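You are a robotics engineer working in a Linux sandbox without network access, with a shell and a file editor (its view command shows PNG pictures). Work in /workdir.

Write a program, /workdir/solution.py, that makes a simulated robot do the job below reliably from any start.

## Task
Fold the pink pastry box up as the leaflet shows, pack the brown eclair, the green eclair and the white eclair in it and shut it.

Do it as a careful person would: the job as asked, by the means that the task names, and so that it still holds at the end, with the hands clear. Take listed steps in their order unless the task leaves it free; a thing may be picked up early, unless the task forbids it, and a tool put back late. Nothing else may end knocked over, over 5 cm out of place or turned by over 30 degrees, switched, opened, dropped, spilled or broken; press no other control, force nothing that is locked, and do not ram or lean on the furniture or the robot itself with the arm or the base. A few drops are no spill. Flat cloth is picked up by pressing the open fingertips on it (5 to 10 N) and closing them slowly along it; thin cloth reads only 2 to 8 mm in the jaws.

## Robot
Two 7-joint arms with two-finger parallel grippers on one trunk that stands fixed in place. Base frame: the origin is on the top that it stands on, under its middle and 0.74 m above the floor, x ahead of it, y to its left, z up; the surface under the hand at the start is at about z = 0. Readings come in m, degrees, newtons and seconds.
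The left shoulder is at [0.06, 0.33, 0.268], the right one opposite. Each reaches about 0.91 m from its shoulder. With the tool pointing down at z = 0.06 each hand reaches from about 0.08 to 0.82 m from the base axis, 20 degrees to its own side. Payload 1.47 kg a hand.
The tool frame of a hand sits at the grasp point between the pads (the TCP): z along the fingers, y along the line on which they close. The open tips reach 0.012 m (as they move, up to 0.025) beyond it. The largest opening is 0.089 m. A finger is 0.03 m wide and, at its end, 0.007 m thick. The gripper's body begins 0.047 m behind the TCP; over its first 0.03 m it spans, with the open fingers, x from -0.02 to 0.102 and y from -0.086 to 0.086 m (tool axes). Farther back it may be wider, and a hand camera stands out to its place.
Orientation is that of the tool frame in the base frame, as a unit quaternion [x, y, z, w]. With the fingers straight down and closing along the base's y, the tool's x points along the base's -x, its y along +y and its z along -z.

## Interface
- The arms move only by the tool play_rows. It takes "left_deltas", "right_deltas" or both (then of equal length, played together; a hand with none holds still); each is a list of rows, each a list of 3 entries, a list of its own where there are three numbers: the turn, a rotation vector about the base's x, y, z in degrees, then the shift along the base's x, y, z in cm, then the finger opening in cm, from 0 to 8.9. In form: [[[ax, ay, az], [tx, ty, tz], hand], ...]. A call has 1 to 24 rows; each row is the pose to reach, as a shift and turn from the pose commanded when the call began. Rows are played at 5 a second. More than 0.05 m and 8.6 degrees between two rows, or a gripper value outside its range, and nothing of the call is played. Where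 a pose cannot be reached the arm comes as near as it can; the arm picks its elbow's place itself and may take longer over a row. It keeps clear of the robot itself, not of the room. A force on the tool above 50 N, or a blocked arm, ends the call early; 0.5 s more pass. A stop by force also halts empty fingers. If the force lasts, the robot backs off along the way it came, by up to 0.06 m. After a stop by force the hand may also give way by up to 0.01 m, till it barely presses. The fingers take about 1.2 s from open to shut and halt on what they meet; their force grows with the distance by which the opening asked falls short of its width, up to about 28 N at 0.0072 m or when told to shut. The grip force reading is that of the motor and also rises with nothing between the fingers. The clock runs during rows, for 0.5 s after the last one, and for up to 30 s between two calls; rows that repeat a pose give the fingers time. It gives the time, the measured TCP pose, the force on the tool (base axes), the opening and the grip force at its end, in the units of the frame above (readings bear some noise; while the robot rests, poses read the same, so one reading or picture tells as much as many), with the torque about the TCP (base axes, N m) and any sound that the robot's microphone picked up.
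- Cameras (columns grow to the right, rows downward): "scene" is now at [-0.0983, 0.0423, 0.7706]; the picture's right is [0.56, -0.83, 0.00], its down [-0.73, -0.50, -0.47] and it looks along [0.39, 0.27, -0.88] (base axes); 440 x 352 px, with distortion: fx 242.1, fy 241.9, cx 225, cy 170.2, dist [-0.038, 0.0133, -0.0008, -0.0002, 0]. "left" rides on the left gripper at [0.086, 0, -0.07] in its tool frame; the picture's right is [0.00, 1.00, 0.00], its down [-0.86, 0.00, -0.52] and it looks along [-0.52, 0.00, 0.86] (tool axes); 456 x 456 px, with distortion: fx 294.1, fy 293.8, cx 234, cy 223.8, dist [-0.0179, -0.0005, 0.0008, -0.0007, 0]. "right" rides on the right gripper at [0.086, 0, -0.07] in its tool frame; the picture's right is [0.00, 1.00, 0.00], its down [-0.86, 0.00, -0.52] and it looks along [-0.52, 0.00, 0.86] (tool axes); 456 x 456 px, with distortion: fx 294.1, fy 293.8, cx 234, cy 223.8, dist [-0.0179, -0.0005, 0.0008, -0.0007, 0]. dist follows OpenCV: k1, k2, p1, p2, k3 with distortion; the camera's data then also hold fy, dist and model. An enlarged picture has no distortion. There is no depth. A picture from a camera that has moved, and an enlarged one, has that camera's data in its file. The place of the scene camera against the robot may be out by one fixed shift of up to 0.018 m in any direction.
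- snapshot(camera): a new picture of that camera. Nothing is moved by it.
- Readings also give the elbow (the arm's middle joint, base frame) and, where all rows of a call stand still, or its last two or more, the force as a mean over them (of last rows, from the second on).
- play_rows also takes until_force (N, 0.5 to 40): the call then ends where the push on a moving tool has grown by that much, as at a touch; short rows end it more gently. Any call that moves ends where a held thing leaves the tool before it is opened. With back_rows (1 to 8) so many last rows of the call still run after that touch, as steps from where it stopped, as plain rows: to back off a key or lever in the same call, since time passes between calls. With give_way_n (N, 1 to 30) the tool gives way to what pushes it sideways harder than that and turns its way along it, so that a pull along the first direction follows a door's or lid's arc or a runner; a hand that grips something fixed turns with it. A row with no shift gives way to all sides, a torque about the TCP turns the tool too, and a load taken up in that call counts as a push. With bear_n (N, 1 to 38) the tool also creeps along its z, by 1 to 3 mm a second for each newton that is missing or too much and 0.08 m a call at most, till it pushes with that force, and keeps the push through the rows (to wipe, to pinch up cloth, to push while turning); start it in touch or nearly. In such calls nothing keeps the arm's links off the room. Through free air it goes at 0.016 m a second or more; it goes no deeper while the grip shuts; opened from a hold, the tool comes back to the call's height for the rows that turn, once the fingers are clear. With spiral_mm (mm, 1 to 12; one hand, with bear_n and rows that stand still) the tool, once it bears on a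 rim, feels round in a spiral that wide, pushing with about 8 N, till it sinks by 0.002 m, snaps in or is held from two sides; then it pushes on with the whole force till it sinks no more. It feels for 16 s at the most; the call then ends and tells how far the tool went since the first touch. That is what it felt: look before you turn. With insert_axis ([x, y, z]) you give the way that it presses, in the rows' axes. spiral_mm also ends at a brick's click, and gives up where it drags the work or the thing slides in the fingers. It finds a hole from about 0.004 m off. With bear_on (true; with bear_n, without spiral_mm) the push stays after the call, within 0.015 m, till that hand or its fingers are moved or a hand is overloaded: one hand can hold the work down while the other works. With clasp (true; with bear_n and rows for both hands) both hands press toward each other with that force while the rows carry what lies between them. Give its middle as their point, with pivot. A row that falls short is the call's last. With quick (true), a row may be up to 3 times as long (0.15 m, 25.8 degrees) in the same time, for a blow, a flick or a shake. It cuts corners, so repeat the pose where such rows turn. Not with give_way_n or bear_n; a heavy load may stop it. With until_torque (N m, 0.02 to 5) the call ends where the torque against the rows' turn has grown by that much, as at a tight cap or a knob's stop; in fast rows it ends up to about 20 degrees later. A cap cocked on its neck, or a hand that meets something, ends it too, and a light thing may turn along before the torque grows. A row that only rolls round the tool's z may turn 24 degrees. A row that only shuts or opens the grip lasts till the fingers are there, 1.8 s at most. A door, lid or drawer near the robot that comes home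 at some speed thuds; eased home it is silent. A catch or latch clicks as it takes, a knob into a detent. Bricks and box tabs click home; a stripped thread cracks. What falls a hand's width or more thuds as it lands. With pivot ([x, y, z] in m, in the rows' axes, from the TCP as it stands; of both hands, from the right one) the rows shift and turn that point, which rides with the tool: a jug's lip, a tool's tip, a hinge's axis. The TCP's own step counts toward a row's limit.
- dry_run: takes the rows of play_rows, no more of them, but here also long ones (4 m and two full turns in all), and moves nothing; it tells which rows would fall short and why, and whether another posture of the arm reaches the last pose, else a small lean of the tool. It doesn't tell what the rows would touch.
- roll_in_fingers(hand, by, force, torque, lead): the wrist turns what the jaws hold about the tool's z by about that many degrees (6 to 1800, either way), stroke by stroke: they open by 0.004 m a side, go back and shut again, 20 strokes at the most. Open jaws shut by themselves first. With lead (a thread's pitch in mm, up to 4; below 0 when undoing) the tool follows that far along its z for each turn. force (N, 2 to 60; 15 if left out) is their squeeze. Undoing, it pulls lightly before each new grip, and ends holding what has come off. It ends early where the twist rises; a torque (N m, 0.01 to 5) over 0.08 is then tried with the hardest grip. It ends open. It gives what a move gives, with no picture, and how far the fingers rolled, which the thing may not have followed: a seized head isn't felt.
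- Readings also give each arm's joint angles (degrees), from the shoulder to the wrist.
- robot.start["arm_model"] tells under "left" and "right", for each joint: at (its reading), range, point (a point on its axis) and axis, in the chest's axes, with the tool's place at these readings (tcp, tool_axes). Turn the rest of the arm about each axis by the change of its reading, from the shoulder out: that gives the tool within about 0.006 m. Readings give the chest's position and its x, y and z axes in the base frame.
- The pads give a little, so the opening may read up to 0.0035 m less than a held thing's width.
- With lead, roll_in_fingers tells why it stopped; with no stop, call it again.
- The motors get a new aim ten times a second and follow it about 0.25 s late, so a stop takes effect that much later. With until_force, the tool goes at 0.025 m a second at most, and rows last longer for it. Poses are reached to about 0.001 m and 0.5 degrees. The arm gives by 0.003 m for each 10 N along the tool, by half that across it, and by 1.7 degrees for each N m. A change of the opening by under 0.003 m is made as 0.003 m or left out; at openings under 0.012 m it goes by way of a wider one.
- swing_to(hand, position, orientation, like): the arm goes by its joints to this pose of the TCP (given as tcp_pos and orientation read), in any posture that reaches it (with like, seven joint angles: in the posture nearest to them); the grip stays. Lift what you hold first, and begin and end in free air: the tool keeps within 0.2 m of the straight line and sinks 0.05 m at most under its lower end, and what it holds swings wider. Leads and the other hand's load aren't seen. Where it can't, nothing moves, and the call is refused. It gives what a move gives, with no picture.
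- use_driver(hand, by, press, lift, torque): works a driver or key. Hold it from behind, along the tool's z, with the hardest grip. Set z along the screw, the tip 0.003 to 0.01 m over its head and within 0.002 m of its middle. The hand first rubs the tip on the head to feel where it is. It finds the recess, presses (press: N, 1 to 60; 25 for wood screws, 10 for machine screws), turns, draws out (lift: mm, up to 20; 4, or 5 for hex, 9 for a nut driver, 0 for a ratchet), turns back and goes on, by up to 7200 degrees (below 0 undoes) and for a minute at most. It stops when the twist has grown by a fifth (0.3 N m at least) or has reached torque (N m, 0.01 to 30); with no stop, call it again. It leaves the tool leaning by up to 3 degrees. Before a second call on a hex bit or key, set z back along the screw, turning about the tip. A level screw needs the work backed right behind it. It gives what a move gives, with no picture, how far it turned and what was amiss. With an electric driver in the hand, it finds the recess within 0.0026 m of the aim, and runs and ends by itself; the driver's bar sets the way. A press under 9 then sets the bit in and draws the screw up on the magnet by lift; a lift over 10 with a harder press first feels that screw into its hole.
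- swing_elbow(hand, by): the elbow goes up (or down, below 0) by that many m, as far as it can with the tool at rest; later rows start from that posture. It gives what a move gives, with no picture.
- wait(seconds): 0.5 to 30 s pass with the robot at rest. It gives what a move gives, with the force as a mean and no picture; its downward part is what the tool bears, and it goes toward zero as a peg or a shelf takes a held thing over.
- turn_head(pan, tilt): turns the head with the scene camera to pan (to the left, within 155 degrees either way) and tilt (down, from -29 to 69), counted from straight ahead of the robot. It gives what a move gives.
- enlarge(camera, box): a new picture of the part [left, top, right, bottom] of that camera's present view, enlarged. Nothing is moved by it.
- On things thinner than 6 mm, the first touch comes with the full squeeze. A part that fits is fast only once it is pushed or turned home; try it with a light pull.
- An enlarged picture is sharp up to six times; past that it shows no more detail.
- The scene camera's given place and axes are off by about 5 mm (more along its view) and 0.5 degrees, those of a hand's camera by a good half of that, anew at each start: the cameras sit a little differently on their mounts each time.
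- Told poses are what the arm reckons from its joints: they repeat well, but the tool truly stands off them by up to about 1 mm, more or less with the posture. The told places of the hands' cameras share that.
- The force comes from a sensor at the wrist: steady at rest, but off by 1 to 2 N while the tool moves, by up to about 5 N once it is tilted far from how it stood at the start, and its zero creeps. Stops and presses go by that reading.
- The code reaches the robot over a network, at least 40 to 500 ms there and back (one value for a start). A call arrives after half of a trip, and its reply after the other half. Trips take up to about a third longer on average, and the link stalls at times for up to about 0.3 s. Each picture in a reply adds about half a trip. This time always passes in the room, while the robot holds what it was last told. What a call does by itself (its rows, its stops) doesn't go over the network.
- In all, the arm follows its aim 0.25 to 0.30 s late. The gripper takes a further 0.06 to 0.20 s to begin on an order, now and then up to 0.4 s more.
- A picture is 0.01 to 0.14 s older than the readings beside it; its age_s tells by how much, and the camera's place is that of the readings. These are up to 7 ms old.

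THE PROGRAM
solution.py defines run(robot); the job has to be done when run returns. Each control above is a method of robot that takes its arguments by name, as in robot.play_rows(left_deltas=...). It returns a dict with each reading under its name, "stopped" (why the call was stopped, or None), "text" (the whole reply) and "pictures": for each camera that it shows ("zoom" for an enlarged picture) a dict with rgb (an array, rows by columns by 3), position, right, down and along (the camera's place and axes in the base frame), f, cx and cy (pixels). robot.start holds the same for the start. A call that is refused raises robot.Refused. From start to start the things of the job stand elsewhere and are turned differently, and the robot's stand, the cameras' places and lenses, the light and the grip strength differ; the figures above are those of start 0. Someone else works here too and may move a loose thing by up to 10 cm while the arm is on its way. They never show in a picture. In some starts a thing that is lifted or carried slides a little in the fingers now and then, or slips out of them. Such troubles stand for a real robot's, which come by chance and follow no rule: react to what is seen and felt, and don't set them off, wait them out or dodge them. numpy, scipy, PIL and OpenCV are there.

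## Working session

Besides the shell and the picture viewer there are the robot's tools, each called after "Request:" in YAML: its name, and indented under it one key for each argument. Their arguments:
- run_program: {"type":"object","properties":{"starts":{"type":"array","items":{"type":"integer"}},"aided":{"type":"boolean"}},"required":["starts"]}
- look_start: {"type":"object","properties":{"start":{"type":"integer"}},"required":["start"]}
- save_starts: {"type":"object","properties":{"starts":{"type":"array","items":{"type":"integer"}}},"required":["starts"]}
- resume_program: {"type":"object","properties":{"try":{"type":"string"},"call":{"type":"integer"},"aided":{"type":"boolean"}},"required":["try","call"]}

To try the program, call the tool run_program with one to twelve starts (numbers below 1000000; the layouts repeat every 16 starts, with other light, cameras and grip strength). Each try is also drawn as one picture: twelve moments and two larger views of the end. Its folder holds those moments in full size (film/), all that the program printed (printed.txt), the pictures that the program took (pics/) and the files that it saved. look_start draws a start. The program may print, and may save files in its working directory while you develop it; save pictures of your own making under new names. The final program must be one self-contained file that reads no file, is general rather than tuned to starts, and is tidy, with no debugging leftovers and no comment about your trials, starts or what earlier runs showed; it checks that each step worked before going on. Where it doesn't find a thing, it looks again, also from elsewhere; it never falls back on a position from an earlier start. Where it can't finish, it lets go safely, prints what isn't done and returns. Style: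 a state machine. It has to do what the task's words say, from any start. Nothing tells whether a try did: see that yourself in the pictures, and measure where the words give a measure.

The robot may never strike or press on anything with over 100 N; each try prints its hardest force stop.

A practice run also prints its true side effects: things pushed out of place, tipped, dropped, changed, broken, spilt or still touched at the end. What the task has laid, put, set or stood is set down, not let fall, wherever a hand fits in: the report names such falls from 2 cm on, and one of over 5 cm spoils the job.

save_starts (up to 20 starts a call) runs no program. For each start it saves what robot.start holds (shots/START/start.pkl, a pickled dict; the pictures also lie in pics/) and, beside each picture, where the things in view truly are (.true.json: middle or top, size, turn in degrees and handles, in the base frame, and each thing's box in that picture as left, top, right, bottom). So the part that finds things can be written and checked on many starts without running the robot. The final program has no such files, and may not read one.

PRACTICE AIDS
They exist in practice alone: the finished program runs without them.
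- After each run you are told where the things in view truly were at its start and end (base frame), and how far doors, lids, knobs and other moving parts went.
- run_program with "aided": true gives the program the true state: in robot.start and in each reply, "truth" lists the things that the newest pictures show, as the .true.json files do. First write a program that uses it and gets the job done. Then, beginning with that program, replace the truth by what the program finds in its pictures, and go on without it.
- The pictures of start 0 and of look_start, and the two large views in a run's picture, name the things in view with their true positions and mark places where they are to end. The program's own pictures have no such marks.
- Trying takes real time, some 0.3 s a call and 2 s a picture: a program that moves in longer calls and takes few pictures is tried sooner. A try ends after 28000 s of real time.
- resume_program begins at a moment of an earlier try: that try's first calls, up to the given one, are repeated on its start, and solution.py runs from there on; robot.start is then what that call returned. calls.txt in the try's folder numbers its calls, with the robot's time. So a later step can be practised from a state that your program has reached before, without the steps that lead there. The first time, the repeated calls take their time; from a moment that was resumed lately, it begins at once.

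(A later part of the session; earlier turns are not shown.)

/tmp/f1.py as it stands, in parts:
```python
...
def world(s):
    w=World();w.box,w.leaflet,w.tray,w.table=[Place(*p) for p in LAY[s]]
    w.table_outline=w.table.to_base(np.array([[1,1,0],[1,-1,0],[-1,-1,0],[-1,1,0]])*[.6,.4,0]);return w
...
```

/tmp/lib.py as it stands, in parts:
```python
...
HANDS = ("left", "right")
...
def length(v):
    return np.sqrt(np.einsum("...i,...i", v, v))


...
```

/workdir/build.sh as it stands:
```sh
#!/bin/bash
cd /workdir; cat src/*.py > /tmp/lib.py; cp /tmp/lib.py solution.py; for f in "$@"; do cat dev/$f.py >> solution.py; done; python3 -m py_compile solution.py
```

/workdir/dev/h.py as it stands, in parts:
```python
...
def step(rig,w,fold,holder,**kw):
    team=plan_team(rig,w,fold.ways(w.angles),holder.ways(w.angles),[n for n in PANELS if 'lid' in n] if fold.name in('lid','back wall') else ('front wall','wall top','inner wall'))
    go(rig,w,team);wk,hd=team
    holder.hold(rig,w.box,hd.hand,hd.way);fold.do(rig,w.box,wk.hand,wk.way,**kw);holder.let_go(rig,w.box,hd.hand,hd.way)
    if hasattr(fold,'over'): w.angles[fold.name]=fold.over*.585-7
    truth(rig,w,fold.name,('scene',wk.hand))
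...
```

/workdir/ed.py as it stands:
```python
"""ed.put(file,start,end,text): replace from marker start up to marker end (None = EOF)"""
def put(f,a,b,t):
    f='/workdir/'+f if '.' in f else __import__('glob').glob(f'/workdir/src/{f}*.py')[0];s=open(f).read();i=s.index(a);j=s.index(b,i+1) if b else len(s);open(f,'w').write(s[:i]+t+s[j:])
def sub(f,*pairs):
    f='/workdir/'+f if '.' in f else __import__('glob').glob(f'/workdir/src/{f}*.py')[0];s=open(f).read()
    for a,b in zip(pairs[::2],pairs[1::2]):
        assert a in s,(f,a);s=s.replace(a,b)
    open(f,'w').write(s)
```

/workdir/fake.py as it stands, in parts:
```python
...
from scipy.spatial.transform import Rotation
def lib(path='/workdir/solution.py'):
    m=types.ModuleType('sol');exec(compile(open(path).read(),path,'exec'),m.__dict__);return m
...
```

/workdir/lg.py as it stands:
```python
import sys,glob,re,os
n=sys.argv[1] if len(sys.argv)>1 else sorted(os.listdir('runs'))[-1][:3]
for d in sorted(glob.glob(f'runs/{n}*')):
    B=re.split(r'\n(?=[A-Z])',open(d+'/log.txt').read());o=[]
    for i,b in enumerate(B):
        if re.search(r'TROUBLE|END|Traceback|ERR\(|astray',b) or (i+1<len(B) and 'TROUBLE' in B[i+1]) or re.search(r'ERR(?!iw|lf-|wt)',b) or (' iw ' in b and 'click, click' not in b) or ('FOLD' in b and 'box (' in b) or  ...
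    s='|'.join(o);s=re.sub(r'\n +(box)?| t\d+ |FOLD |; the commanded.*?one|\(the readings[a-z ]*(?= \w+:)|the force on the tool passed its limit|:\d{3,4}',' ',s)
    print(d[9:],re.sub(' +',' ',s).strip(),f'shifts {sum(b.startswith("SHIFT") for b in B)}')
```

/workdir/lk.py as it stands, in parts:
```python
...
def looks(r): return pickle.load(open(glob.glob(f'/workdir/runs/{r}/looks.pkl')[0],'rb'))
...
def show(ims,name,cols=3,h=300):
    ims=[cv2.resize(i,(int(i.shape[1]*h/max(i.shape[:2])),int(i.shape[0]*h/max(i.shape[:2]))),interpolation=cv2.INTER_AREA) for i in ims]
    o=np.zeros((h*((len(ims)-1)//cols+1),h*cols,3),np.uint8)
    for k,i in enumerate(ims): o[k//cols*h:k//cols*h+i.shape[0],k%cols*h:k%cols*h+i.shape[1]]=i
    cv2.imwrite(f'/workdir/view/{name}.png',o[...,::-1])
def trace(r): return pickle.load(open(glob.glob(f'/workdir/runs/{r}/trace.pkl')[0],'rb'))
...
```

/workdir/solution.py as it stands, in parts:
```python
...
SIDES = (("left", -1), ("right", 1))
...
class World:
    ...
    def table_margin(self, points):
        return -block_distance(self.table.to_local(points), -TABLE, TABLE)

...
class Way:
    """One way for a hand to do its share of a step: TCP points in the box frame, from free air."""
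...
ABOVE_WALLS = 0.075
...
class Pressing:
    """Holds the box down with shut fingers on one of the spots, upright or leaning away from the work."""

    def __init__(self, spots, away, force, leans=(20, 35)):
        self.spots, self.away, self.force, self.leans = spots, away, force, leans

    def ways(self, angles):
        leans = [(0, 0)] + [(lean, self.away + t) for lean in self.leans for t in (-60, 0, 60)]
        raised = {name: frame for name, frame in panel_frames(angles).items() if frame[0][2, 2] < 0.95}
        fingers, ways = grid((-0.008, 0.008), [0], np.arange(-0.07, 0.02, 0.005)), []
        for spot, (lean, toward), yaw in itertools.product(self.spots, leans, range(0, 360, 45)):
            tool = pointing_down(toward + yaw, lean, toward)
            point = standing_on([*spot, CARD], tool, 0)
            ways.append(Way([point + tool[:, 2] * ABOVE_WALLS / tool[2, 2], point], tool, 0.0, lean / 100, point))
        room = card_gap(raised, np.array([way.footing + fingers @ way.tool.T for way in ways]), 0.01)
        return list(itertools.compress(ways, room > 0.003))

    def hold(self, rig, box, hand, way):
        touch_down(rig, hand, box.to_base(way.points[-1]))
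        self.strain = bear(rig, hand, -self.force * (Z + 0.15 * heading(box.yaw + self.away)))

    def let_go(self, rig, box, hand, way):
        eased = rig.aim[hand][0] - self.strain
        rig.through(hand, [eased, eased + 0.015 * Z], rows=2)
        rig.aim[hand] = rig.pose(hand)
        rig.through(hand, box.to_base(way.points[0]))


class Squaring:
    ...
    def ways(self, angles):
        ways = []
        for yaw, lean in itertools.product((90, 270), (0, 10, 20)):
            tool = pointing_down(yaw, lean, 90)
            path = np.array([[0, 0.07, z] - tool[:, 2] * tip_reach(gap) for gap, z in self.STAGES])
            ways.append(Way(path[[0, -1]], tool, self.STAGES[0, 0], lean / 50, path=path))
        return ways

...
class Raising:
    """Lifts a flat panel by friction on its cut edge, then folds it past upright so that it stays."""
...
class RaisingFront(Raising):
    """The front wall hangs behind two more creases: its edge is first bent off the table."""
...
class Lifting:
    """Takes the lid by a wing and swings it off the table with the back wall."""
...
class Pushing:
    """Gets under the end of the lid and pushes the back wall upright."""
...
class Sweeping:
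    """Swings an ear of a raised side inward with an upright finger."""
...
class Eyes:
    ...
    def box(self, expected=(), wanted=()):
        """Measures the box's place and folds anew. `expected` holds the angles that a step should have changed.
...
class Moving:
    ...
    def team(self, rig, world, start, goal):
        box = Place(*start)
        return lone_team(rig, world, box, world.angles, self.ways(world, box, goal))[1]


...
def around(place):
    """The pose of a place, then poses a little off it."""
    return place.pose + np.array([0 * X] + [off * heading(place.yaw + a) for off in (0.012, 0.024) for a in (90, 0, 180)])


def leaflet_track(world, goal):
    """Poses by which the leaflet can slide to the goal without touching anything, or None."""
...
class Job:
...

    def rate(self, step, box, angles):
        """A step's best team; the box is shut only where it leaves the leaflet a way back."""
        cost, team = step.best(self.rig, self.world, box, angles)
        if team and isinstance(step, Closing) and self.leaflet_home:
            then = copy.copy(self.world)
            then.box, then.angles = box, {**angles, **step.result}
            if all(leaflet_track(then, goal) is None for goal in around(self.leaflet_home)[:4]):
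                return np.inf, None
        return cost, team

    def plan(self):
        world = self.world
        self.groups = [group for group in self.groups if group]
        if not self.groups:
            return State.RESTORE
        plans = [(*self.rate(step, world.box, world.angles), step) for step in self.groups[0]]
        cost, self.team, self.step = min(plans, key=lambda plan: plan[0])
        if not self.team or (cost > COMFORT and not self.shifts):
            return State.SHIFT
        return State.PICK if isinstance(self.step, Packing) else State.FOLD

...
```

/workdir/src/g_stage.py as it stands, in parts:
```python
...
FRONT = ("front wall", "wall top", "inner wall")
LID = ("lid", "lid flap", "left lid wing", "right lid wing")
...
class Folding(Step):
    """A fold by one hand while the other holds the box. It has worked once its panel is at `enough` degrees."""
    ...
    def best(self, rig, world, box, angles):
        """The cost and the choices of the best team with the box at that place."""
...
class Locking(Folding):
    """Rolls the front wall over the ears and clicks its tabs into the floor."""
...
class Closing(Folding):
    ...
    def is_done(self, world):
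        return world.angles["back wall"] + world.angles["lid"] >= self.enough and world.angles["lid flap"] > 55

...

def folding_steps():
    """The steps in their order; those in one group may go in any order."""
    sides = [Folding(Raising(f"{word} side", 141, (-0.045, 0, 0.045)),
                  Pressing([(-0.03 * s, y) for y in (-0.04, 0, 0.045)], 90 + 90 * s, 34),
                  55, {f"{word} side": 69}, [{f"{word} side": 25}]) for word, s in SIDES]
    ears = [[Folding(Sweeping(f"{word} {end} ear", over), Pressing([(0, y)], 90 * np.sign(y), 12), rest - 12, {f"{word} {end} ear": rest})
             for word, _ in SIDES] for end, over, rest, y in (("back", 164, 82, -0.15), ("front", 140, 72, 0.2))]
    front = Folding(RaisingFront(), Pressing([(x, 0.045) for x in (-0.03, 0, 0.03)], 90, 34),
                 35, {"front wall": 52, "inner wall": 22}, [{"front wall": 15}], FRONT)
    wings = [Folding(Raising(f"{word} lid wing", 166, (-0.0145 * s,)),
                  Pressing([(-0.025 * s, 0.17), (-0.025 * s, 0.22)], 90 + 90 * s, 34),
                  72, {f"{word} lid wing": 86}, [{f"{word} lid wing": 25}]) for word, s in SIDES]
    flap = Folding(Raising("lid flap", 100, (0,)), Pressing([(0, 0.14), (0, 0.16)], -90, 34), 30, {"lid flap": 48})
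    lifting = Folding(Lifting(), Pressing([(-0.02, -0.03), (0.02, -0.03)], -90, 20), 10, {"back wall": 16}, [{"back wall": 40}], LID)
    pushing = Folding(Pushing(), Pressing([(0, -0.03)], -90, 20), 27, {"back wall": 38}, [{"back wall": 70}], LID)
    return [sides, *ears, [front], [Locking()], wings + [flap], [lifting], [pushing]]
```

Request:
run_program:
  starts: [17,18,21,24,25,29,30,31]
  aided: true

```text
start 17: the program ran to its end; ended at 1077 s after 575 calls; force stops 0; side effects: none; picture: runs/068_start17/film.png
truly, at the start (base frame, m): pink pastry box middle [0.204, -0.129, 0.002], turned -20.0 degrees; eclair middle [0.161, -0.476, 0.017], turned -180.0 degrees; pink pastry box inside top [0.205, -0.128, 0.003], turned -20.0 degrees; eclair middle [0.095, -0.48, 0.017], turned -177.0 degrees; eclair middle [0.029, -0.484, 0.017], turned -174.0 degrees; pink pastry box right lid wing middle [0.354, 0.016, 0.002], turned to 0.0 degrees (shut 90.0, open 0.0); pink pastry box right back ear middle [0.332, -0.075, 0.002], turned to 0.0 degrees (shut 90.0, open 0.0); pink pastry box right side middle [0.301, -0.164, 0.002], turned to -0.0 degrees (shut 90.0, open 0.0); pink pastry box lid middle [0.267, 0.044, 0.002], turned to 0.0 degrees (shut 90.0, open 0.0); pink pastry box back wall middle [0.236, -0.04, 0.002], turned to -0.0 degrees (shut 90.0, open 0.0); pink pastry box lid flap middle [0.296, 0.124, 0.002], turned to 0.0 degrees (shut 90.0, open 0.0); pink pastry box right front ear middle [0.268, -0.253, 0.002], turned to -0.0 degrees (shut 90.0, open 0.0); pink pastry box left lid wing middle [0.182, 0.078, 0.002], turned to 0.0 degrees (shut 90.0, open 0.0); pink pastry box left back ear middle [0.14, -0.006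, 0.002], turned to 0.0 degrees (shut 90.0, open 0.0); pink pastry box front wall middle [0.172, -0.219, 0.002], turned to -0.0 degrees (shut 90.0, open 0.0); eclair tray middle [0.095, -0.48, 0.005], turned -177.0 degrees
truly, at the end (base frame, m): pink pastry box middle [0.261, -0.201, 0.002], turned 16.0 degrees; pink pastry box inside top [0.26, -0.199, 0.003], turned 16.0 degrees
truly, parts that move: pink pastry box right lid wing turns from 90 (shut) to 0 (open) degrees: 0 at the start, 0 to 162.3 on the way, 87.8 at the end; pink pastry box right back ear turns from 90 (shut) to 0 (open) degrees: 0 at the start, -2.6 to 90 on the way, 89.6 at the end; pink pastry box right side turns from 90 (shut) to 0 (open) degrees: -0 at the start, -0 to 136 on the way, 89.2 at the end; pink pastry box lid turns from 90 (shut) to 0 (open) degrees: 0 at the start, -1.9 to 92.4 on the way, 92.4 at the end; pink pastry box back wall turns from 90 (shut) to 0 (open) degrees: -0 at the start, -0.8 to 90.5 on the way, 87.5 at the end; pink pastry box lid flap turns from 90 (shut) to 0 (open) degrees: 0 at the start, 0 to 101.6 on the way, 87.3 at the end; pink pastry box right front ear turns from 90 (shut) to 0 (open) degrees: -0 at the start, -2.7 to 120.7 on the way, 89.6 at the end; pink pastry box left lid wing turns from 90 (shut) to 0 (open) degrees: 0 at the start, 0 to 163.4 on the way, 87.8 at the end
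The box is folded, packed and shut.

start 18: the program ran to its end; ended at 1237 s after 692 calls; force stops 0; side effects: none; picture: runs/068_start18/film.png
truly, at the start (base frame, m): pink pastry box middle [0.163, 0.171, 0.002], turned 147.0 degrees; eclair middle [0.442, 0.492, 0.017], turned 150.0 degrees; pink pastry box inside top [0.162, 0.17, 0.003], turned 147.0 degrees; eclair middle [0.383, 0.522, 0.017], turned 153.0 degrees; eclair middle [0.325, 0.552, 0.017], turned 156.0 degrees; leaflet middle [0.323, 0.003, 0.133], turned -127.0 degrees; pink pastry box left side middle [0.249, 0.116, 0.002], turned to -0.0 degrees (shut 90.0, open 0.0); pink pastry box left front ear middle [0.3, 0.196, 0.002], turned to -0.0 degrees (shut 90.0, open 0.0); eclair tray middle [0.383, 0.522, 0.005], turned 153.0 degrees; pink pastry box left back ear middle [0.198, 0.037, 0.002], turned to 0.0 degrees (shut 90.0, open 0.0); pink pastry box left lid wing middle [0.139, -0.036, 0.002], turned to 0.0 degrees (shut 90.0, open 0.0); pink pastry box front wall middle [0.214, 0.251, 0.002], turned to -0.0 degrees (shut 90.0, open 0.0); pink pastry box wall top middle [0.229, 0.275, 0.002], turned to -0.0 degrees (shut 90.0, open 0.0); pink pastry box back wall middle [0.112, 0.091, 0.002], turned to -0.0 degrees (shut 90.0, open 0.0); pink pastry box inner wall middle [0.244, 0.299, 0.002], turned to 0.0 degrees (shut 90.0, open 0.0); pink pastry box lid middle [0.063, 0.016, 0.002], turned to 0.0 degrees (shut 90.0, open 0.0)
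truly, at the end (base frame, m): pink pastry box middle [0.208, 0.2, 0.002], turned -178.0 degrees; eclair middle [0.258, 0.197, 0.016], turned 179.0 degrees
truly, parts that move: pink pastry box left side turns from 90 (shut) to 0 (open) degrees: -0 at the start, -0 to 135.7 on the way, 89.4 at the end; pink pastry box left front ear turns from 90 (shut) to 0 (open) degrees: -0 at the start, -2.2 to 119.8 on the way, 89.6 at the end; pink pastry box left back ear turns from 90 (shut) to 0 (open) degrees: 0 at the start, -2.2 to 90 on the way, 89.4 at the end; pink pastry box left lid wing turns from 90 (shut) to 0 (open) degrees: 0 at the start, 0 to 161.1 on the way, 87.9 at the end; pink pastry box front wall turns from 90 (shut) to 0 (open) degrees: -0 at the start, -0 to 99.1 on the way, 89.6 at the end; pink pastry box wall top turns from 90 (shut) to 0 (open) degrees: -0 at the start, -0.2 to 82.3 on the way, 78.4 at the end; pink pastry box back wall turns from 90 (shut) to 0 (open) degrees: -0 at the start, -1 to 90.5 on the way, 87.5 at the end; pink pastry box inner wall turns from 90 (shut) to 0 (open) degrees: 0 at the start, 0 to 133.1 on the way, 100.7 at the end
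The box is folded, packed and shut.

start 21: the program ran to its end; ended at 619 s after 275 calls; force stops 0; side effects: sus box on the floor; picture: runs/068_start21/film.png
truly, at the start (base frame, m): pink pastry box middle [0.147, -0.176, 0.002], turned 0.0 degrees; eclair middle [0.056, -0.6, 0.017], turned 48.0 degrees; pink pastry box inside top [0.147, -0.174, 0.003], turned 0.0 degrees; eclair middle [0.098, -0.549, 0.017], turned 51.0 degrees; eclair middle [0.139, -0.498, 0.017], turned 54.0 degrees; pink pastry box right back ear middle [0.248, -0.081, 0.002], turned to 0.0 degrees (shut 90.0, open 0.0); pink pastry box right lid wing middle [0.237, 0.012, 0.002], turned to 0.0 degrees (shut 90.0, open 0.0); door lever middle [0.361, -0.886, 0.281], turned to -0.0 degrees (shut 0.0, open 40.0); pink pastry box right side middle [0.249, -0.175, 0.002], turned to -0.0 degrees (shut 90.0, open 0.0); eclair tray middle [0.098, -0.549, 0.005], turned 51.0 degrees; pink pastry box right front ear middle [0.25, -0.27, 0.002], turned to -0.0 degrees (shut 90.0, open 0.0); pink pastry box back wall middle [0.146, -0.081, 0.002], turned to -0.0 degrees (shut 90.0, open 0.0); pink pastry box lid middle [0.146, 0.009, 0.002], turned to -0.0 degrees (shut 90.0, open 0.0); pink pastry box lid flap middle [0.145, 0.093, 0.002], turned to 0.0 degrees (shut 90.0, open 0.0)
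truly, at the end (base frame, m): pink pastry box middle [0.229, -0.494, -0.738], turned -5.0 degrees; eclair middle [0.056, -0.6, 0.017], turned 48.0 degrees; eclair middle [0.098, -0.549, 0.017], turned 51.0 degrees; eclair middle [0.139, -0.498, 0.017], turned 54.0 degrees; eclair tray middle [0.098, -0.549, 0.005], turned 51.0 degrees; leaflet middle [-0.201, -0.199, 0.133], turned 99.0 degrees; bridge plate middle [0.01, -0.078, -0.25], turned 90.0 degrees
truly, parts that move: pink pastry box right back ear turns from 90 (shut) to 0 (open) degrees: 0 at the start, -1.9 to 82 on the way, 81.5 at the end; pink pastry box right lid wing turns from 90 (shut) to 0 (open) degrees: 0 at the start, 0 to 0.1 on the way, 0.1 at the end; door lever turns from 0 (shut) to 40 (open) degrees: -0 at the start, -0 to -0 on the way, -0 at the end; pink pastry box right side turns from 90 (shut) to 0 (open) degrees: -0 at the start, -0 to 135.6 on the way, 69.1 at the end; pink pastry box right front ear turns from 90 (shut) to 0 (open) degrees: -0 at the start, -1.9 to -0 on the way, -1 at the end; pink pastry box back wall turns from 90 (shut) to 0 (open) degrees: -0 at the start, -0 to 0.2 on the way, -0 at the end; pink pastry box lid turns from 90 (shut) to 0 (open) degrees: -0 at the start, -0.1 to -0 on the way, 0 at the end; pink pastry box lid flap turns from 90 (shut) to 0 (open) degrees: 0 at the start, 0 to 0 on the way, 0 at the end
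Not done: folding the left back ear, folding the left front ear, folding the right front ear, folding the front wall, folding the inner wall, folding the left lid wing, folding the right lid wing, folding the lid flap, folding the back wall, packing the brown eclair, packing the green eclair, making room for the last eclair, packing the white eclair, folding the lid

start 24: the program ran to its end; ended at 1198 s after 637 calls; force stops 0; side effects: none; picture: runs/068_start24/film.png
truly, at the start (base frame, m): pink pastry box middle [0.098, 0.137, 0.002], turned 126.0 degrees; eclair middle [0.378, 0.317, 0.017], turned 152.0 degrees; pink pastry box inside top [0.097, 0.136, 0.003], turned 126.0 degrees; eclair middle [0.318, 0.345, 0.017], turned 155.0 degrees; eclair middle [0.259, 0.373, 0.017], turned 158.0 degrees; leaflet middle [0.303, -0.037, 0.133], turned -134.0 degrees; eclair tray middle [0.318, 0.345, 0.005], turned 155.0 degrees; pink pastry box left front ear middle [0.235, 0.11, 0.002], turned to -0.0 degrees (shut 90.0, open 0.0); pink pastry box inner wall middle [0.221, 0.226, 0.002], turned to 0.0 degrees (shut 90.0, open 0.0); pink pastry box left side middle [0.158, 0.054, 0.002], turned to -0.0 degrees (shut 90.0, open 0.0)
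truly, at the end (base frame, m): pink pastry box middle [0.071, 0.148, 0.002], turned -120.0 degrees; eclair middle [0.049, 0.102, 0.016], turned -119.0 degrees
truly, parts that move: pink pastry box left front ear turns from 90 (shut) to 0 (open) degrees: -0 at the start, -1.8 to 121.9 on the way, 89.6 at the end; pink pastry box inner wall turns from 90 (shut) to 0 (open) degrees: 0 at the start, 0 to 130.2 on the way, 100.9 at the end; pink pastry box left side turns from 90 (shut) to 0 (open) degrees: -0 at the start, -0 to 135.4 on the way, 89.3 at the end; pink pastry box wall top turns from 90 (shut) to 0 (open) degrees: -0 at the start, -0.2 to 80 on the way, 78.2 at the end; pink pastry box front wall turns from 90 (shut) to 0 (open) degrees: -0 at the start, -0 to 100.1 on the way, 89.6 at the end; pink pastry box right front ear turns from 90 (shut) to 0 (open) degrees: -0 at the start, -1.9 to 121.9 on the way, 89.6 at the end; pink pastry box right side turns from 90 (shut) to 0 (open) degrees: -0 at the start, -0 to 135.5 on the way, 89.3 at the end; pink pastry box back wall turns from 90 (shut) to 0 (open) degrees: -0 at the start, -0.8 to 90.5 on the way, 87.5 at the end
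The box is folded, packed and shut.

start 25: the program ran to its end; ended at 1234 s after 661 calls; force stops 0; side effects: none; picture: runs/068_start25/film.png
truly, at the start (base frame, m): pink pastry box middle [0.151, 0.184, 0.002], turned 157.0 degrees; eclair middle [0.242, 0.431, 0.017], turned -6.0 degrees; pink pastry box inside top [0.15, 0.183, 0.003], turned 157.0 degrees; eclair middle [0.308, 0.428, 0.017], turned -3.0 degrees; eclair middle [0.374, 0.425, 0.017], turned 0.0 degrees; leaflet middle [0.364, 0.029, 0.133], turned -129.0 degrees; door lever middle [0.371, 0.882, 0.281], turned to -0.0 degrees (shut 0.0, open 40.0); door middle [0.167, 1.086, 0.259], turned to 0.0 degrees (shut 0.0, open 100.0); pink pastry box left side middle [0.245, 0.144, 0.002], turned to -0.0 degrees (shut 90.0, open 0.0); pink pastry box left back ear middle [0.207, 0.057, 0.002], turned to 0.0 degrees (shut 90.0, open 0.0); pink pastry box left front ear middle [0.282, 0.231, 0.002], turned to -0.0 degrees (shut 90.0, open 0.0); pink pastry box left lid wing middle [0.16, -0.024, 0.002], turned to 0.0 degrees (shut 90.0, open 0.0)
truly, at the end (base frame, m): pink pastry box middle [0.137, 0.1, 0.002], turned -117.0 degrees
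truly, parts that move: door lever turns from 0 (shut) to 40 (open) degrees: -0 at the start, -0 to -0 on the way, -0 at the end; door turns from 0 (shut) to 100 (open) degrees: 0 at the start, 0 to 0 on the way, 0 at the end; pink pastry box left side turns from 90 (shut) to 0 (open) degrees: -0 at the start, -0 to 136.4 on the way, 89.3 at the end; pink pastry box left back ear turns from 90 (shut) to 0 (open) degrees: 0 at the start, -3.5 to 90 on the way, 89.5 at the end; pink pastry box left front ear turns from 90 (shut) to 0 (open) degrees: -0 at the start, -3.5 to 122.1 on the way, 89.6 at the end; pink pastry box left lid wing turns from 90 (shut) to 0 (open) degrees: 0 at the start, 0 to 160.8 on the way, 87.9 at the end; pink pastry box inner wall turns from 90 (shut) to 0 (open) degrees: 0 at the start, 0 to 134.9 on the way, 99 at the end; pink pastry box wall top turns from 90 (shut) to 0 (open) degrees: -0 at the start, -0.2 to 84.2 on the way, 80.1 at the end
The box is folded, packed and shut.

start 29: the program ran to its end; ended at 1127 s after 584 calls; force stops 0; side effects: none; picture: runs/068_start29/film.png
truly, at the start (base frame, m): pink pastry box middle [0.186, 0.207, 0.002], turned 146.0 degrees; eclair middle [0.423, 0.427, 0.017], turned 126.0 degrees; pink pastry box inside top [0.185, 0.206, 0.003], turned 146.0 degrees; eclair middle [0.382, 0.478, 0.017], turned 129.0 degrees; eclair middle [0.341, 0.53, 0.017], turned 132.0 degrees; leaflet middle [0.438, 0.11, 0.133], turned -123.0 degrees; pink pastry box left back ear middle [0.218, 0.072, 0.002], turned to 0.0 degrees (shut 90.0, open 0.0); pink pastry box left side middle [0.271, 0.15, 0.002], turned to -0.0 degrees (shut 90.0, open 0.0); pink pastry box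 left lid wing middle [0.156, 0.001, 0.002], turned to 0.0 degrees (shut 90.0, open 0.0); eclair tray middle [0.382, 0.478, 0.005], turned 129.0 degrees; pink pastry box left front ear middle [0.324, 0.228, 0.002], turned to -0.0 degrees (shut 90.0, open 0.0); pink pastry box back wall middle [0.133, 0.129, 0.002], turned to -0.0 degrees (shut 90.0, open 0.0); pink pastry box lid middle [0.083, 0.055, 0.002], turned to 0.0 degrees (shut 90.0, open 0.0); pink pastry box front wall middle [0.239, 0.285, 0.002], turned to -0.0 degrees (shut 90.0, open 0.0); pink pastry box inner wall middle [0.272, 0.333, 0.002], turned to 0.0 degrees (shut 90.0, open 0.0); pink pastry box wall top middle [0.256, 0.309, 0.002], turned to -0.0 degrees (shut 90.0, open 0.0)
truly, at the end (base frame, m): pink pastry box middle [0.269, 0.287, 0.002], turned 177.0 degrees
truly, parts that move: pink pastry box left back ear turns from 90 (shut) to 0 (open) degrees: 0 at the start, -4 to 90 on the way, 89.7 at the end; pink pastry box left side turns from 90 (shut) to 0 (open) degrees: -0 at the start, -0 to 136.8 on the way, 89.3 at the end; pink pastry box left lid wing turns from 90 (shut) to 0 (open) degrees: 0 at the start, 0 to 163.3 on the way, 87.9 at the end; pink pastry box left front ear turns from 90 (shut) to 0 (open) degrees: -0 at the start, -4 to 121.8 on the way, 89.6 at the end; pink pastry box back wall turns from 90 (shut) to 0 (open) degrees: -0 at the start, -0.7 to 90.5 on the way, 87.5 at the end; pink pastry box lid turns from 90 (shut) to 0 (open) degrees: 0 at the start, -2.1 to 92.6 on the way, 92.6 at the end; pink pastry box front wall turns from 90 (shut) to 0 (open) degrees: -0 at the start, -0 to 100 on the way, 89.5 at the end; pink pastry box inner wall turns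 from 90 (shut) to 0 (open) degrees: 0 at the start, 0 to 133.6 on the way, 99.1 at the end
The box is folded, packed and shut.

start 30: the program ran to its end; ended at 1280 s after 598 calls; force stops 0; side effects: none; picture: runs/068_start30/film.png
truly, at the start (base frame, m): pink pastry box middle [0.127, 0.189, 0.002], turned 124.0 degrees; eclair middle [0.35, 0.5, 0.017], turned -11.0 degrees; pink pastry box inside top [0.125, 0.188, 0.003], turned 124.0 degrees; eclair middle [0.415, 0.49, 0.017], turned -8.0 degrees; eclair middle [0.48, 0.481, 0.017], turned -5.0 degrees; leaflet middle [0.346, 0.006, 0.133], turned -154.0 degrees; eclair tray middle [0.415, 0.49, 0.005], turned -8.0 degrees; pink pastry box left front ear middle [0.262, 0.156, 0.002], turned to -0.0 degrees (shut 90.0, open 0.0); pink pastry box left side middle [0.183, 0.104, 0.002], turned to -0.0 degrees (shut 90.0, open 0.0); pink pastry box inner wall middle [0.254, 0.273, 0.002], turned to 0.0 degrees (shut 90.0, open 0.0); pink pastry box wall top middle [0.23, 0.257, 0.002], turned to -0.0 degrees (shut 90.0, open 0.0); pink pastry box front wall middle [0.206, 0.241, 0.002], turned to -0.0 degrees (shut 90.0, open 0.0)
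truly, at the end (base frame, m): pink pastry box middle [0.333, 0.251, 0.002], turned -164.0 degrees
truly, parts that move: pink pastry box left front ear turns from 90 (shut) to 0 (open) degrees: -0 at the start, -3.7 to 121.9 on the way, 89.6 at the end; pink pastry box left side turns from 90 (shut) to 0 (open) degrees: -0 at the start, -0 to 136.6 on the way, 89.4 at the end; pink pastry box inner wall turns from 90 (shut) to 0 (open) degrees: 0 at the start, 0 to 134.6 on the way, 99.3 at the end; pink pastry box wall top turns from 90 (shut) to 0 (open) degrees: -0 at the start, -0.5 to 81.6 on the way, 79.7 at the end; pink pastry box front wall turns from 90 (shut) to 0 (open) degrees: -0 at the start, -0 to 100.2 on the way, 89.5 at the end; pink pastry box right front ear turns from 90 (shut) to 0 (open) degrees: -0 at the start, -3.1 to 121.8 on the way, 89.6 at the end; pink pastry box right side turns from 90 (shut) to 0 (open) degrees: -0 at the start, -0 to 136.2 on the way, 89.4 at the end; pink pastry box left back ear turns from 90 (shut) to 0 (open) degrees: 0 at the start, -3.7 to 90 on the way, 89.7 at the end
The box is folded, packed and shut.

start 31: the program ran to its end; ended at 1126 s after 621 calls; force stops 0; side effects: none; picture: runs/068_start31/film.png
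truly, at the start (base frame, m): pink pastry box middle [0.169, 0.172, 0.002], turned 121.0 degrees; eclair middle [0.33, 0.411, 0.017], turned -50.0 degrees; pink pastry box inside top [0.168, 0.171, 0.003], turned 121.0 degrees; eclair middle [0.375, 0.363, 0.017], turned -47.0 degrees; eclair middle [0.42, 0.315, 0.017], turned -44.0 degrees; leaflet middle [0.35, 0.003, 0.133], turned -133.0 degrees; eclair tray middle [0.375, 0.363, 0.005], turned -47.0 degrees; pink pastry box left front ear middle [0.303, 0.133, 0.002], turned to -0.0 degrees (shut 90.0, open 0.0); pink pastry box left side middle [0.222, 0.085, 0.002], turned to -0.0 degrees (shut 90.0, open 0.0); pink pastry box inner wall middle [0.3, 0.25, 0.002], turned to 0.0 degrees (shut 90.0, open 0.0); pink pastry box wall top middle [0.276, 0.236, 0.002], turned to -0.0 degrees (shut 90.0, open 0.0); pink pastry box right front ear middle [0.199, 0.309, 0.002], turned to -0.0 degrees (shut 90.0, open 0.0); pink pastry box front wall middle [0.251, 0.221, 0.002], turned to -0.0 degrees (shut 90.0, open 0.0); pink pastry box left back ear middle [0.141, 0.036, 0.002], turned to 0.0 degrees (shut 90.0, open 0.0); pink pastry box back wall middle [0.088, 0.124, 0.002], turned to -0.0 degrees (shut 90.0, open 0.0); pink pastry box right side middle [0.117, 0.26, 0.002], turned to -0.0 degrees (shut 90.0, open 0.0)
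truly, at the end (base frame, m): pink pastry box middle [0.235, 0.23, 0.002], turned -175.0 degrees
truly, parts that move: pink pastry box left front ear turns from 90 (shut) to 0 (open) degrees: -0 at the start, -5.6 to 124.3 on the way, 89.6 at the end; pink pastry box left side turns from 90 (shut) to 0 (open) degrees: -0 at the start, -0 to 137.7 on the way, 89.5 at the end; pink pastry box inner wall turns from 90 (shut) to 0 (open) degrees: 0 at the start, 0 to 128.9 on the way, 98.9 at the end; pink pastry box wall top turns from 90 (shut) to 0 (open) degrees: -0 at the start, -0.5 to 89.9 on the way, 80.2 at the end; pink pastry box right front ear turns from 90 (shut) to 0 (open) degrees: -0 at the start, -3.4 to 124.9 on the way, 89.6 at the end; pink pastry box front wall turns from 90 (shut) to 0 (open) degrees: -0 at the start, -0 to 101.2 on the way, 89.5 at the end; pink pastry box left back ear turns from 90 (shut) to 0 (open) degrees: 0 at the start, -5.6 to 90 on the way, 89.7 at the end; pink pastry box back wall turns from 90 (shut) to 0 (open) degrees: -0 at the start, -1.3 to 90.5 on the way, 87.6 at the end
The box is folded, packed and shut.
```

```bash
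cd /workdir; cp -r src src_068; python3 lg.py 068 | cut -c1-900; head -n 34 runs/068_start21/log.txt | cut -c1-150 | tr '\n' '|'
```

```text
start17 END real 1889 left 0 shifts 3
start18 #579 l 3 bw=86 l=93 |TROUBLE folding the lid has not worked fold | #618 l 3|TROUBLE the box is not where it was fold confirm_box |END real 2421 left 0 shifts 5
start21 #105 ls 1 ls=19 |TROUBLE folding the left side has not worked fold | #191 lbe 1 (233 -186 5.6) |TROUBLE folding the left back ear has not worked fold | #213 lbe 1 heard thud, thud|TROUBLE the box is not to be made out fold check_fold box |RECOVER #245 |TROUBLE the box is not to be made out recover check_fold box | #266 lbe 1|TROUBLE the box is not where it was fold confirm_box |END real 1119 left 15 shifts 2
start24 SHIFT #535 astray| #585 l 2 (72 148 -120.0) bw=87 l=92 lf=71 ERRlf-16 rbe-10|END real 2308 left 0 shifts 5
start25 #594 l 2 bw=89 l=91 lf=70 ERRrbe-8|RESTORE #630 lf (494 273 -126.5) astray lf (494 274 -126.5) 9 lf (365 37 -127.0) 9|END real 2166 left 0 shifts 5
start29 END real 2068 left 0 shifts 3
start30 #218 rfe 1 astray rfe=71 |END real 2258 left 0 shifts 3
start31 SHIFT #300 astray|END real 2012 left 0 shifts 3
SURVEY #0 t0 |   (147 -177 0.2) (-195 -200 99.8) (-135 -175 90.0)|FIND_TRAY #17 t24 |  ecl wbg|CLEAR #23 t68 |CALIBRATE #23 t68 |FOLD #50 t118 rs 2|  box  rs=70 |SHIFT #80 t181 |FOLD #105 t252 ls 1|  box  ls=19 |TROUBLE folding the left side has not worked fold:2340|RECOVER #133 t313 |FOLD #136 t313 ls 1|  box  ls=72 |FOLD #157 t359 rbe 1|  box  rs=64 rbe=81 |SHIFT #173 t389 |  box (191 -196 20.2) rs=71 |FOLD #191 t445 lbe 1|  box (233 -186 5.6) |TROUBLE folding the left back ear has not worked fold:2340|RECOVER #210 t478 |FOLD #213 t478 lbe 1|  heard thud, thud|TROUBLE the box is not to be made out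 fold:2339 check_fold:2329 box:1833|RECOVER #245 t546 |TROUBLE the box is not to be made out recover:2401 check_fold:2329 box:1833|FOLD #266 t596 lbe 1|TROUBLE the box is not where it was fold:2336 confirm_box:1843|END t617 real 1119 left 15|
```

```bash
cd /workdir; ./py <<'E'
r='068_start21';tr(r,200,210);tr(r,215,226);ang(r,186,222,'ls rs lbe rbe bw')
for n,name,k,x in trace(r):
    if 200<n<226 and name=='play_rows' and max(len(k.get(h+'_deltas',[])) for h in HANDS)>18:
        h=[h for h in HANDS if h+'_deltas' in k][0];print(n,x[h+'_joint angles'],x['text'][:200].replace('\n',' '))
ims=[]
for l in looks(r):
    if 195<l['before']['call']<211:
        for p in l['pics']: ims.append(rgb(p))
show(ims[:6],'a',3,280)
E
```

```text
202 r 5 [   6.9 -150.6   36.8] F [ 0.  0. -0.] 0 
203 r 10 [   7.2 -150.9   31.7] F [0. 0. 0.] 0 stopped in row 7 (
204 r 4 [   7.1 -150.9   31.3] F [ 1.  0. 11.] 0 
205 l 22 [-56.1  95.7 106.7] F [ 1.  1. -0.] 0 
206 r 4 [   5.4 -151.    45.4] F [ 0.  0. -0.] 0 
207 r 5 [  53.2 -176.7  107.3] F [ 0.  0. -1.] 0 
221 r 5 [  -2.3 -157.3   36. ] F [ 0. -0. -0.] 0 
222 r 10 [  -2.1 -157.5   30.6] F [0. 0. 1.] 0 stopped in row 8 (
223 r 4 [  -2.1 -157.7   29.4] F [ 2. -1. 11.] 0 
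224 l 22 [-60.2  98.1 106. ] F [ 1.  1. -0.] 0 
225 r 4 [  -2.8 -157.2   44.3] F [ 0.  0. -0.] 0 
226 r 5 [  43.9 -183.6  106.5] F [ 0.  0. -0.] 0 
188 box [-0.4  0.  -0.2] [ 190.9 -196.2   20.4] bw-0 ls75 lbe1 rs70 rbe82
198 conf [ 0.3 -0.1  0. ] [ 193.4 -195.4   21. ] bw0 ls71 lbe1 rs70 rbe82
207 box [-0.8  0.   0.5] [ 233.9 -186.2    5.1] bw0 ls71 lbe2 rs70 rbe82
210 box [-0.   0.1  0.2] [ 233.9 -186.2    5.1] bw0 ls71 lbe2 rs70 rbe82
217 conf [ 0.1 -0.5 -0. ] [ 233.9 -186.2    5.1] bw0 ls71 lbe2 rs70 rbe82
205 [48.9, 9.5, 35.9, 129.3, -8.1, 43.1, 50.6] time_s: 474.8 left_tcp_pos: [0.1048, -0.1258, 0.1067] left_orientation: [0.941, -0.339, 0.0, 0.001] left_force: [0.4, 0.9, -0.4] left_wrist_torque: [-0.15, 0.04, -0.01] left_finger_gap: 0.0 left_finge
224 [36.8, 5.5, 39.4, 133.9, -5.2, 41.9, -4.7] time_s: 506.6 left_tcp_pos: [0.1649, -0.094, 0.106] left_orientation: [0.739, -0.674, 0.001, 0.001] left_force: [0.4, 1.3, -0.2] left_wrist_torque: [-0.19, 0.03, -0.01] left_finger_gap: 0.0 left_finge
```

View /workdir/view/a.png

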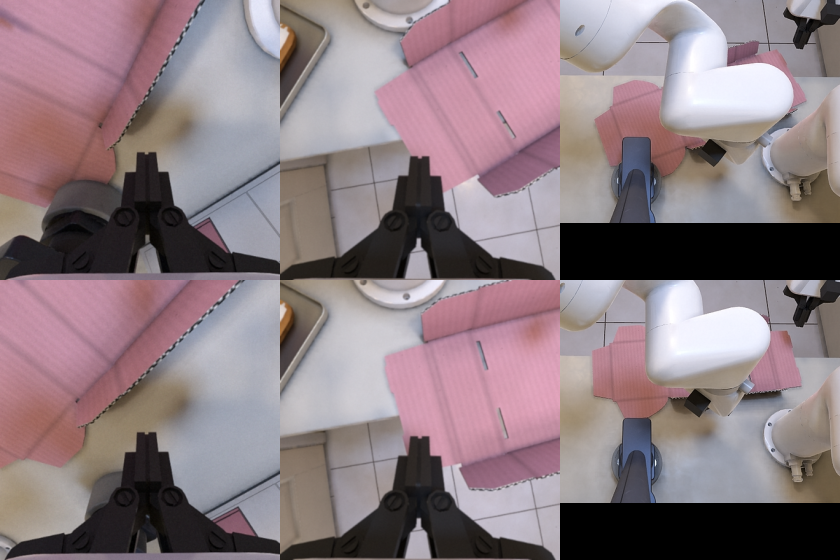

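```bash
cd /workdir; cat > /tmp/ct.py <<'E'
import collections
D=collections.defaultdict(list)
for r in sorted(glob.glob(f'runs/{sys.argv[1]}*/trace.pkl')):
    r=r.split('/')[1];LK=[l for l in looks(r) if 'box' in l['kind']];T=trace(r)
    for a,b in zip(LK,LK[1:]):
        if a['kind']=='confirm_box' and b['kind']=='box' and b['args'] and len(b['args'][0])<3:
            for n,name,k,x in T:
                if a['after']['call']<n<=b['before']['call'] and k.get('bear_on'):
                    h=[h for h in HANDS if h+'_deltas' in k][0];t=Rotation.from_quat(x[h+'_orientation']).as_matrix();fx,fy=abs(t[2,0])<.1,abs(t[2,1])<.1
                    kind='area' if fx and fy else 'long' if fx else 'short' if fy else 'point'
                    nm=list(b['args'][0])[0];d=(b.get('true') or b['after'])['places']['box']-(a.get('true') or a['after'])['places']['box']
                    D[nm.replace('left ','').replace('right ',''),kind].append((abs(d[2]),length(d[:2])*1e3,b['after']['angles'][nm]))
for k in sorted(D): v=np.array(D[k]);print(*k,len(v),'turn',np.sort(v[:,0])[::-1][:5].round(1),'mm',v[:,1].max().round(),'angles',np.sort(v[:,2])[:3].round())
E
./py '06[5-8]' < /tmp/ct.py
```

```text
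back ear area 5 turn [0.8 0.5 0.5 0.5 0.3] mm 3.0 angles [80. 81. 81.]
back ear long 21 turn [1.7 1.3 1.1 1.1 1. ] mm 4.0 angles [80. 80. 81.]
back ear point 13 turn [12.6  2.7  2.1  1.5  1.4] mm 38.0 angles [ 4. 82. 82.]
back ear short 3 turn [15.8  2.7  2.6] mm 42.0 angles [ 3. 84. 85.]
back wall point 11 turn [0.4 0.3 0.3 0.3 0.2] mm 1.0 angles [12. 13. 13.]
back wall short 25 turn [1.7 0.5 0.4 0.3 0.3] mm 2.0 angles [12. 13. 13.]
front ear area 19 turn [1.9 1.9 0.8 0.7 0.7] mm 7.0 angles [69. 70. 70.]
front ear long 8 turn [1.6 0.9 0.9 0.8 0.5] mm 7.0 angles [70. 70. 71.]
front ear point 7 turn [2.2 1.9 1.6 1.5 0.9] mm 8.0 angles [70. 72. 73.]
front ear short 4 turn [0.9 0.7 0.1 0.1] mm 4.0 angles [70. 70. 72.]
front wall long 5 turn [0.2 0.2 0.1 0.1 0.1] mm 1.0 angles [49. 49. 49.]
front wall point 9 turn [3.8 0.5 0.2 0.2 0.2] mm 20.0 angles [ 1. 49. 49.]
front wall short 6 turn [0.2 0.2 0.1 0.1 0.1] mm 2.0 angles [49. 50. 50.]
lid flap long 13 turn [0.2 0.2 0.2 0.1 0.1] mm 2.0 angles [43. 44. 46.]
lid flap point 6 turn [0.4 0.2 0.2 0.1 0.1] mm 3.0 angles [43. 46. 46.]
lid wing long 23 turn [0.7 0.6 0.5 0.5 0.5] mm 3.0 angles [82. 82. 83.]
lid wing point 9 turn [0.7 0.6 0.6 0.5 0.4] mm 3.0 angles [22. 84. 84.]
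lid wing short 6 turn [0.8 0.7 0.5 0.4 0.3] mm 4.0 angles [83. 84. 85.]
side long 23 turn [0.3 0.3 0.3 0.2 0.2] mm 2.0 angles [16. 69. 69.]
side point 15 turn [1.1 0.7 0.4 0.4 0.4] mm 2.0 angles [20. 68. 69.]
side short 5 turn [1.6 1.1 0.7 0.1 0.1] mm 2.0 angles [19. 69. 69.]
```

```bash
cd /workdir; python3 - <<'E'
from ed import *
sub('g',' and world.angles["lid flap"] > 55','')
sub('f','''    """Holds the box down with shut fingers on one of the spots, upright or leaning away from the work."""

    def __init__(self, spots, away, force, leans=(20, 35)):
        self.spots, self.away, self.force, self.leans = spots, away, force, leans
''','''    """Holds the box down with shut fingers on one of the spots, upright or leaning away from the work.

    The box can swivel under fingers that don't bear with their whole width; `swivel` is the cost of that.
    """

    def __init__(self, spots, away, force, leans=(20, 35), swivel=0.6):
        self.spots, self.away, self.force, self.leans, self.swivel = spots, away, force, leans, swivel
''','''            ways.append(Way([point + tool[:, 2] * ABOVE_WALLS / tool[2, 2], point], tool, 0.0, lean / 100, point))''',
'''            cost = lean / 100 + self.swivel * (abs(tool[2, 0]) > 0.1)
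            ways.append(Way([point + tool[:, 2] * ABOVE_WALLS / tool[2, 2], point], tool, 0.0, cost, point))''')
s=open('src/g_stage.py').read();s=s[:s.index('def folding_steps')]+'''def folding_steps():
    """The steps in their order; those in one group may go in any order."""
    sides, back_ears, front_ears, lid_parts = [], [], [], []
    on_inner_wall = Pressing([(0, -0.15)], -90, 24, swivel=2.5)
    on_lid = Pressing([(0, 0.2)], 90, 24, swivel=2.5)
    for word, s in SIDES:
        side, back_ear, front_ear, wing = (f"{word} {part}" for part in ("side", "back ear", "front ear", "lid wing"))
        holder = Pressing([(-0.03 * s, y) for y in (-0.04, 0, 0.045)], 90 + 90 * s, 34)
        sides.append(Folding(Raising(side, 141, (-0.045, 0, 0.045)), holder, 55, {side: 69}, [{side: 25}]))
        back_ears.append(Folding(Sweeping(back_ear, 164), on_inner_wall, 70, {back_ear: 82}))
        front_ears.append(Folding(Sweeping(front_ear, 140), on_lid, 60, {front_ear: 72}))
        holder = Pressing([(-0.025 * s, y) for y in (0.17, 0.22)], 90 + 90 * s, 34)
        lid_parts.append(Folding(Raising(wing, 166, (-0.0145 * s,)), holder, 72, {wing: 86}, [{wing: 25}]))
    holder = Pressing([(x, 0.045) for x in (-0.03, 0, 0.03)], 90, 34)
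    front = Folding(RaisingFront(), holder, 35, {"front wall": 52, "inner wall": 22}, [{"front wall": 15}], FRONT)
    holder = Pressing([(0, 0.14), (0, 0.16)], -90, 34)
    lid_parts.append(Folding(Raising("lid flap", 100, (0,)), holder, 30, {"lid flap": 48}))
    holder = Pressing([(-0.02, -0.03), (0.02, -0.03)], -90, 20, swivel=0)
    lifting = Folding(Lifting(), holder, 10, {"back wall": 16}, [{"back wall": 40}], LID)
    holder = Pressing([(0, -0.03)], -90, 20, swivel=0)
    pushing = Folding(Pushing(), holder, 27, {"back wall": 38}, [{"back wall": 70}], LID)
    return [sides, back_ears, front_ears, [front], [Locking()], lid_parts, [lifting], [pushing]]
''';open('src/g_stage.py','w').write(s)
put('j','    def rate(self','    def plan(','''    def blocks_leaflet(self, box, angles):
        then = copy.copy(self.world)
        then.box, then.angles = box, angles
        return self.leaflet_home and all(leaflet_track(then, goal) is None for goal in around(self.leaflet_home)[:4])

    def rate(self, step, box, angles):
        """A step's cost and best team. Nothing is done at the table's edge, nor the box shut in the leaflet's way."""
        in_the_way = isinstance(step, Closing) and self.blocks_leaflet(box, {**angles, **step.result})
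        if in_the_way or self.world.table_margin(box.origin) < 0.04:
            return np.inf, None
        return step.best(self.rig, self.world, box, angles)

''')
E
./build.sh; python3 - <<'E'
import re,collections
s=open('/workdir/solution.py').read();c=collections.Counter(re.findall(r'[A-Za-z_]\w*',re.sub(r'""".*?"""|#.*?\n','\n',s,flags=re.S)))
print([n for n in set(re.findall(r'(?:def|class) (\w+)',s)+re.findall(r'\b([A-Z_]{3,})\b',s)+re.findall(r'self\.(\w+)',s)) if c[n]<2]);L=s.split('\n');print(len(L),[sum(len(l)>k for l in L) for k in (120,125,130)])
E
python3 -m pyflakes solution.py 2>&1 | head; awk 'length>120{print FILENAME":"FNR":"$0}' src/*.py | sed 's/^src.\(.\)[a-z_]*.py/\1/; s/: */:/2'
```

```text
['TCP', 'find_eclair', 'recover', 'INTER_LINEAR', 'restore', 'clear', '__dict__', 'retire']
2425 [37, 16, 9]
python3.13: No module named pyflakes
a:107:return np.vstack([poses[:1]] + [np.linspace(a, b, int(np.abs((b - a) / step).max()) + 2)[1:] for a, b in zip(poses, poses[1:])])
d:245:return min((best_team(choices(world, frame, angles, hand, rig.joints(hand), ways, 40, worked), resting(rig, OTHER[hand]))
d:264:orders += [[(order[1][0], rest.joints[0])] + order for order in orders for rest in resting(rig, order[1][0])[:2]]
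e:45:return self.position + offset[:3] + self.axes @ offset[3:6], self.axes @ Rotation.from_rotvec(offset[6:]).as_matrix()
e:149:spots = world.table.to_base(grid(np.arange(-TABLE[0], TABLE[0], spacing), np.arange(-TABLE[1], TABLE[1], spacing), [0]))
e:161:return Template(on_face(np.vstack([*inside, square])), on_face(np.vstack(between))).find(evidence, poses, (0.02, 0.02, 8))
e:170:for points, normals in [rim_points(PANELS[name].outline, spacing)] for d in offsets])
e:185:template = Template(np.vstack([bare, rim - 0.001 * outward]), np.vstack([rim + d * outward for d in (0.003, 0.007)]))
f:19:return list(zip(box.to_base(points), box.axes @ np.broadcast_to(tools, (count, 3, 3)), np.broadcast_to(gaps, count)))
f:136:touched = rig.through(hand, edge - 0.006 * outward + 0.0006 * Z, box.axes @ way.tool, step=0.001, until_force=2.5)
f:152:path += [self.crease.at(self.radius - 0.002 * (a < 70 or a > 125), a) for a in (*np.linspace(57, self.over, 12), self.over)]
f:235:path = np.array([on_panel("lid", {"back wall": back, "lid": lid}, radius, tool) for back, lid, radius in stages])
f:241:return [Way([path[0] - 0.06 * tool[:, 2], *path[::2], path[3] - 0.05 * tool[:, 2]], tool, 0.0, abs(tool[0, 2]), path=path)
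f:262:return Crease("lid", {"back wall": 90}).pivot - ahead * Y + height * Z + across - tool[:, 2] * tip_reach(self.GAP)
f:309:ways.append(Way([point - 0.07 * tool[:, 2], point], tool, self.GAP, abs(toward + 90) / 30, path=np.array(path)))
f:367:for points, tools in ((path + x * X, leans @ pointing_down(yaw)) for yaw, x in ((0, 0.035), (180, -0.035)))]
g:60:best = min(best, self.helped(workers, functools.partial(options, OTHER[hand])), key=lambda team: team[0])
g:80:result = {**dict.fromkeys(walls + ("left front ear", "right front ear"), 89.5), "wall top": 81, "inner wall": 99}
g:106:pair = self.seater(worker, choices(world, world.box, world.angles, hand, rig.joints(hand), self.ways[self.seating], 200, FRONT))[1]
g:120:super().__init__(Shutting(), Tucking(), 172, {"back wall": 88, "lid": 93, "lid flap": 86}, [{"back wall": 70}], LID)
g:131:rig.play({pusher: track(box, np.linspace(push.path[-1], astride(57), 9), push.tool, np.linspace(0, shutting.GAP, 9))})
h:17:picture = robot.enlarge(camera=camera, box=box)["pictures"]["zoom"] if box else robot.snapshot(camera=camera)["pictures"][camera]
h:41:ways.append(Way([-tool @ (self.CAMERA + self.SIGHT * (distance + more))], tool, 0.089, more * 8 - lean / 40))
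h:169:found = {icing_colour(view, place): place for place in pastry_places([view], world, 0.004)[::-1]} if view else {}
i:7:return list(place.to_local(placed(point[None], poses)[:, 0])), [turn(Z, yaw - place.yaw) @ tool for yaw in poses[:, 2]]
i:103:return place.pose + np.array([0 * X] + [off * heading(place.yaw + a) for off in (0.012, 0.024) for a in (90, 0, 180)])
i:111:poses = between([world.leaflet.pose, min(world.leaflet.pose, goal, key=lambda pose: length(pose[:2])) + behind, goal])
i:113:gaps = np.array([world.tray_distance(points).min(1), world.table_margin(points).min(1), card_gap(frames, world.box.to_local(points), 0),
i:114:np.min([pillar_distance(points, hand) for hand in HANDS], (0, 2)), length(points).min(1) - 0.08])
i:174:arc = box.to_local([foot + heading(bearing(a) + s * wrap(bearing(b) - bearing(a))) * r for s, r in zip(shares, radii)])
i:190:for line, spin in itertools.product(self.tracks(box, hand), wrap(box.yaw - self.eclair.yaw, 180) + np.array([-180, 0, 180])):
i:192:turns = about(1, -0.07 * shares * np.sign(self.slot[0])) @ about(2, np.radians(self.eclair.yaw - box.yaw + shares * spin))
i:196:risk = length(np.diff(path, axis=0)) @ (1 + 3 * high + 8 * (world.table_margin(box.to_base(line)) < 0.015))[1:]
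i:197:path, turns = np.array([line[0] + self.LOOK * Z, *path, self.slot - 0.001 * Z]), turns[[0, *range(len(line)), -1]]
i:199:ways += [Way(path + turns @ grasp.point, turns @ grasp.tool, grasp.gap, grasp.cost + abs(spin) / 200 + risk,
i:277:return lone_team(rig, world, box, angles, [Way(points, pointing_down(yaw), 0.0) for yaw in (90, 270)], worked=())
j:54:for joints in np.linspace(rig.joints(hand), resting(rig, hand)[0].joints[0], int(abs(rig.joints(hand)[0]) / 45) + 2)[1:]:
```

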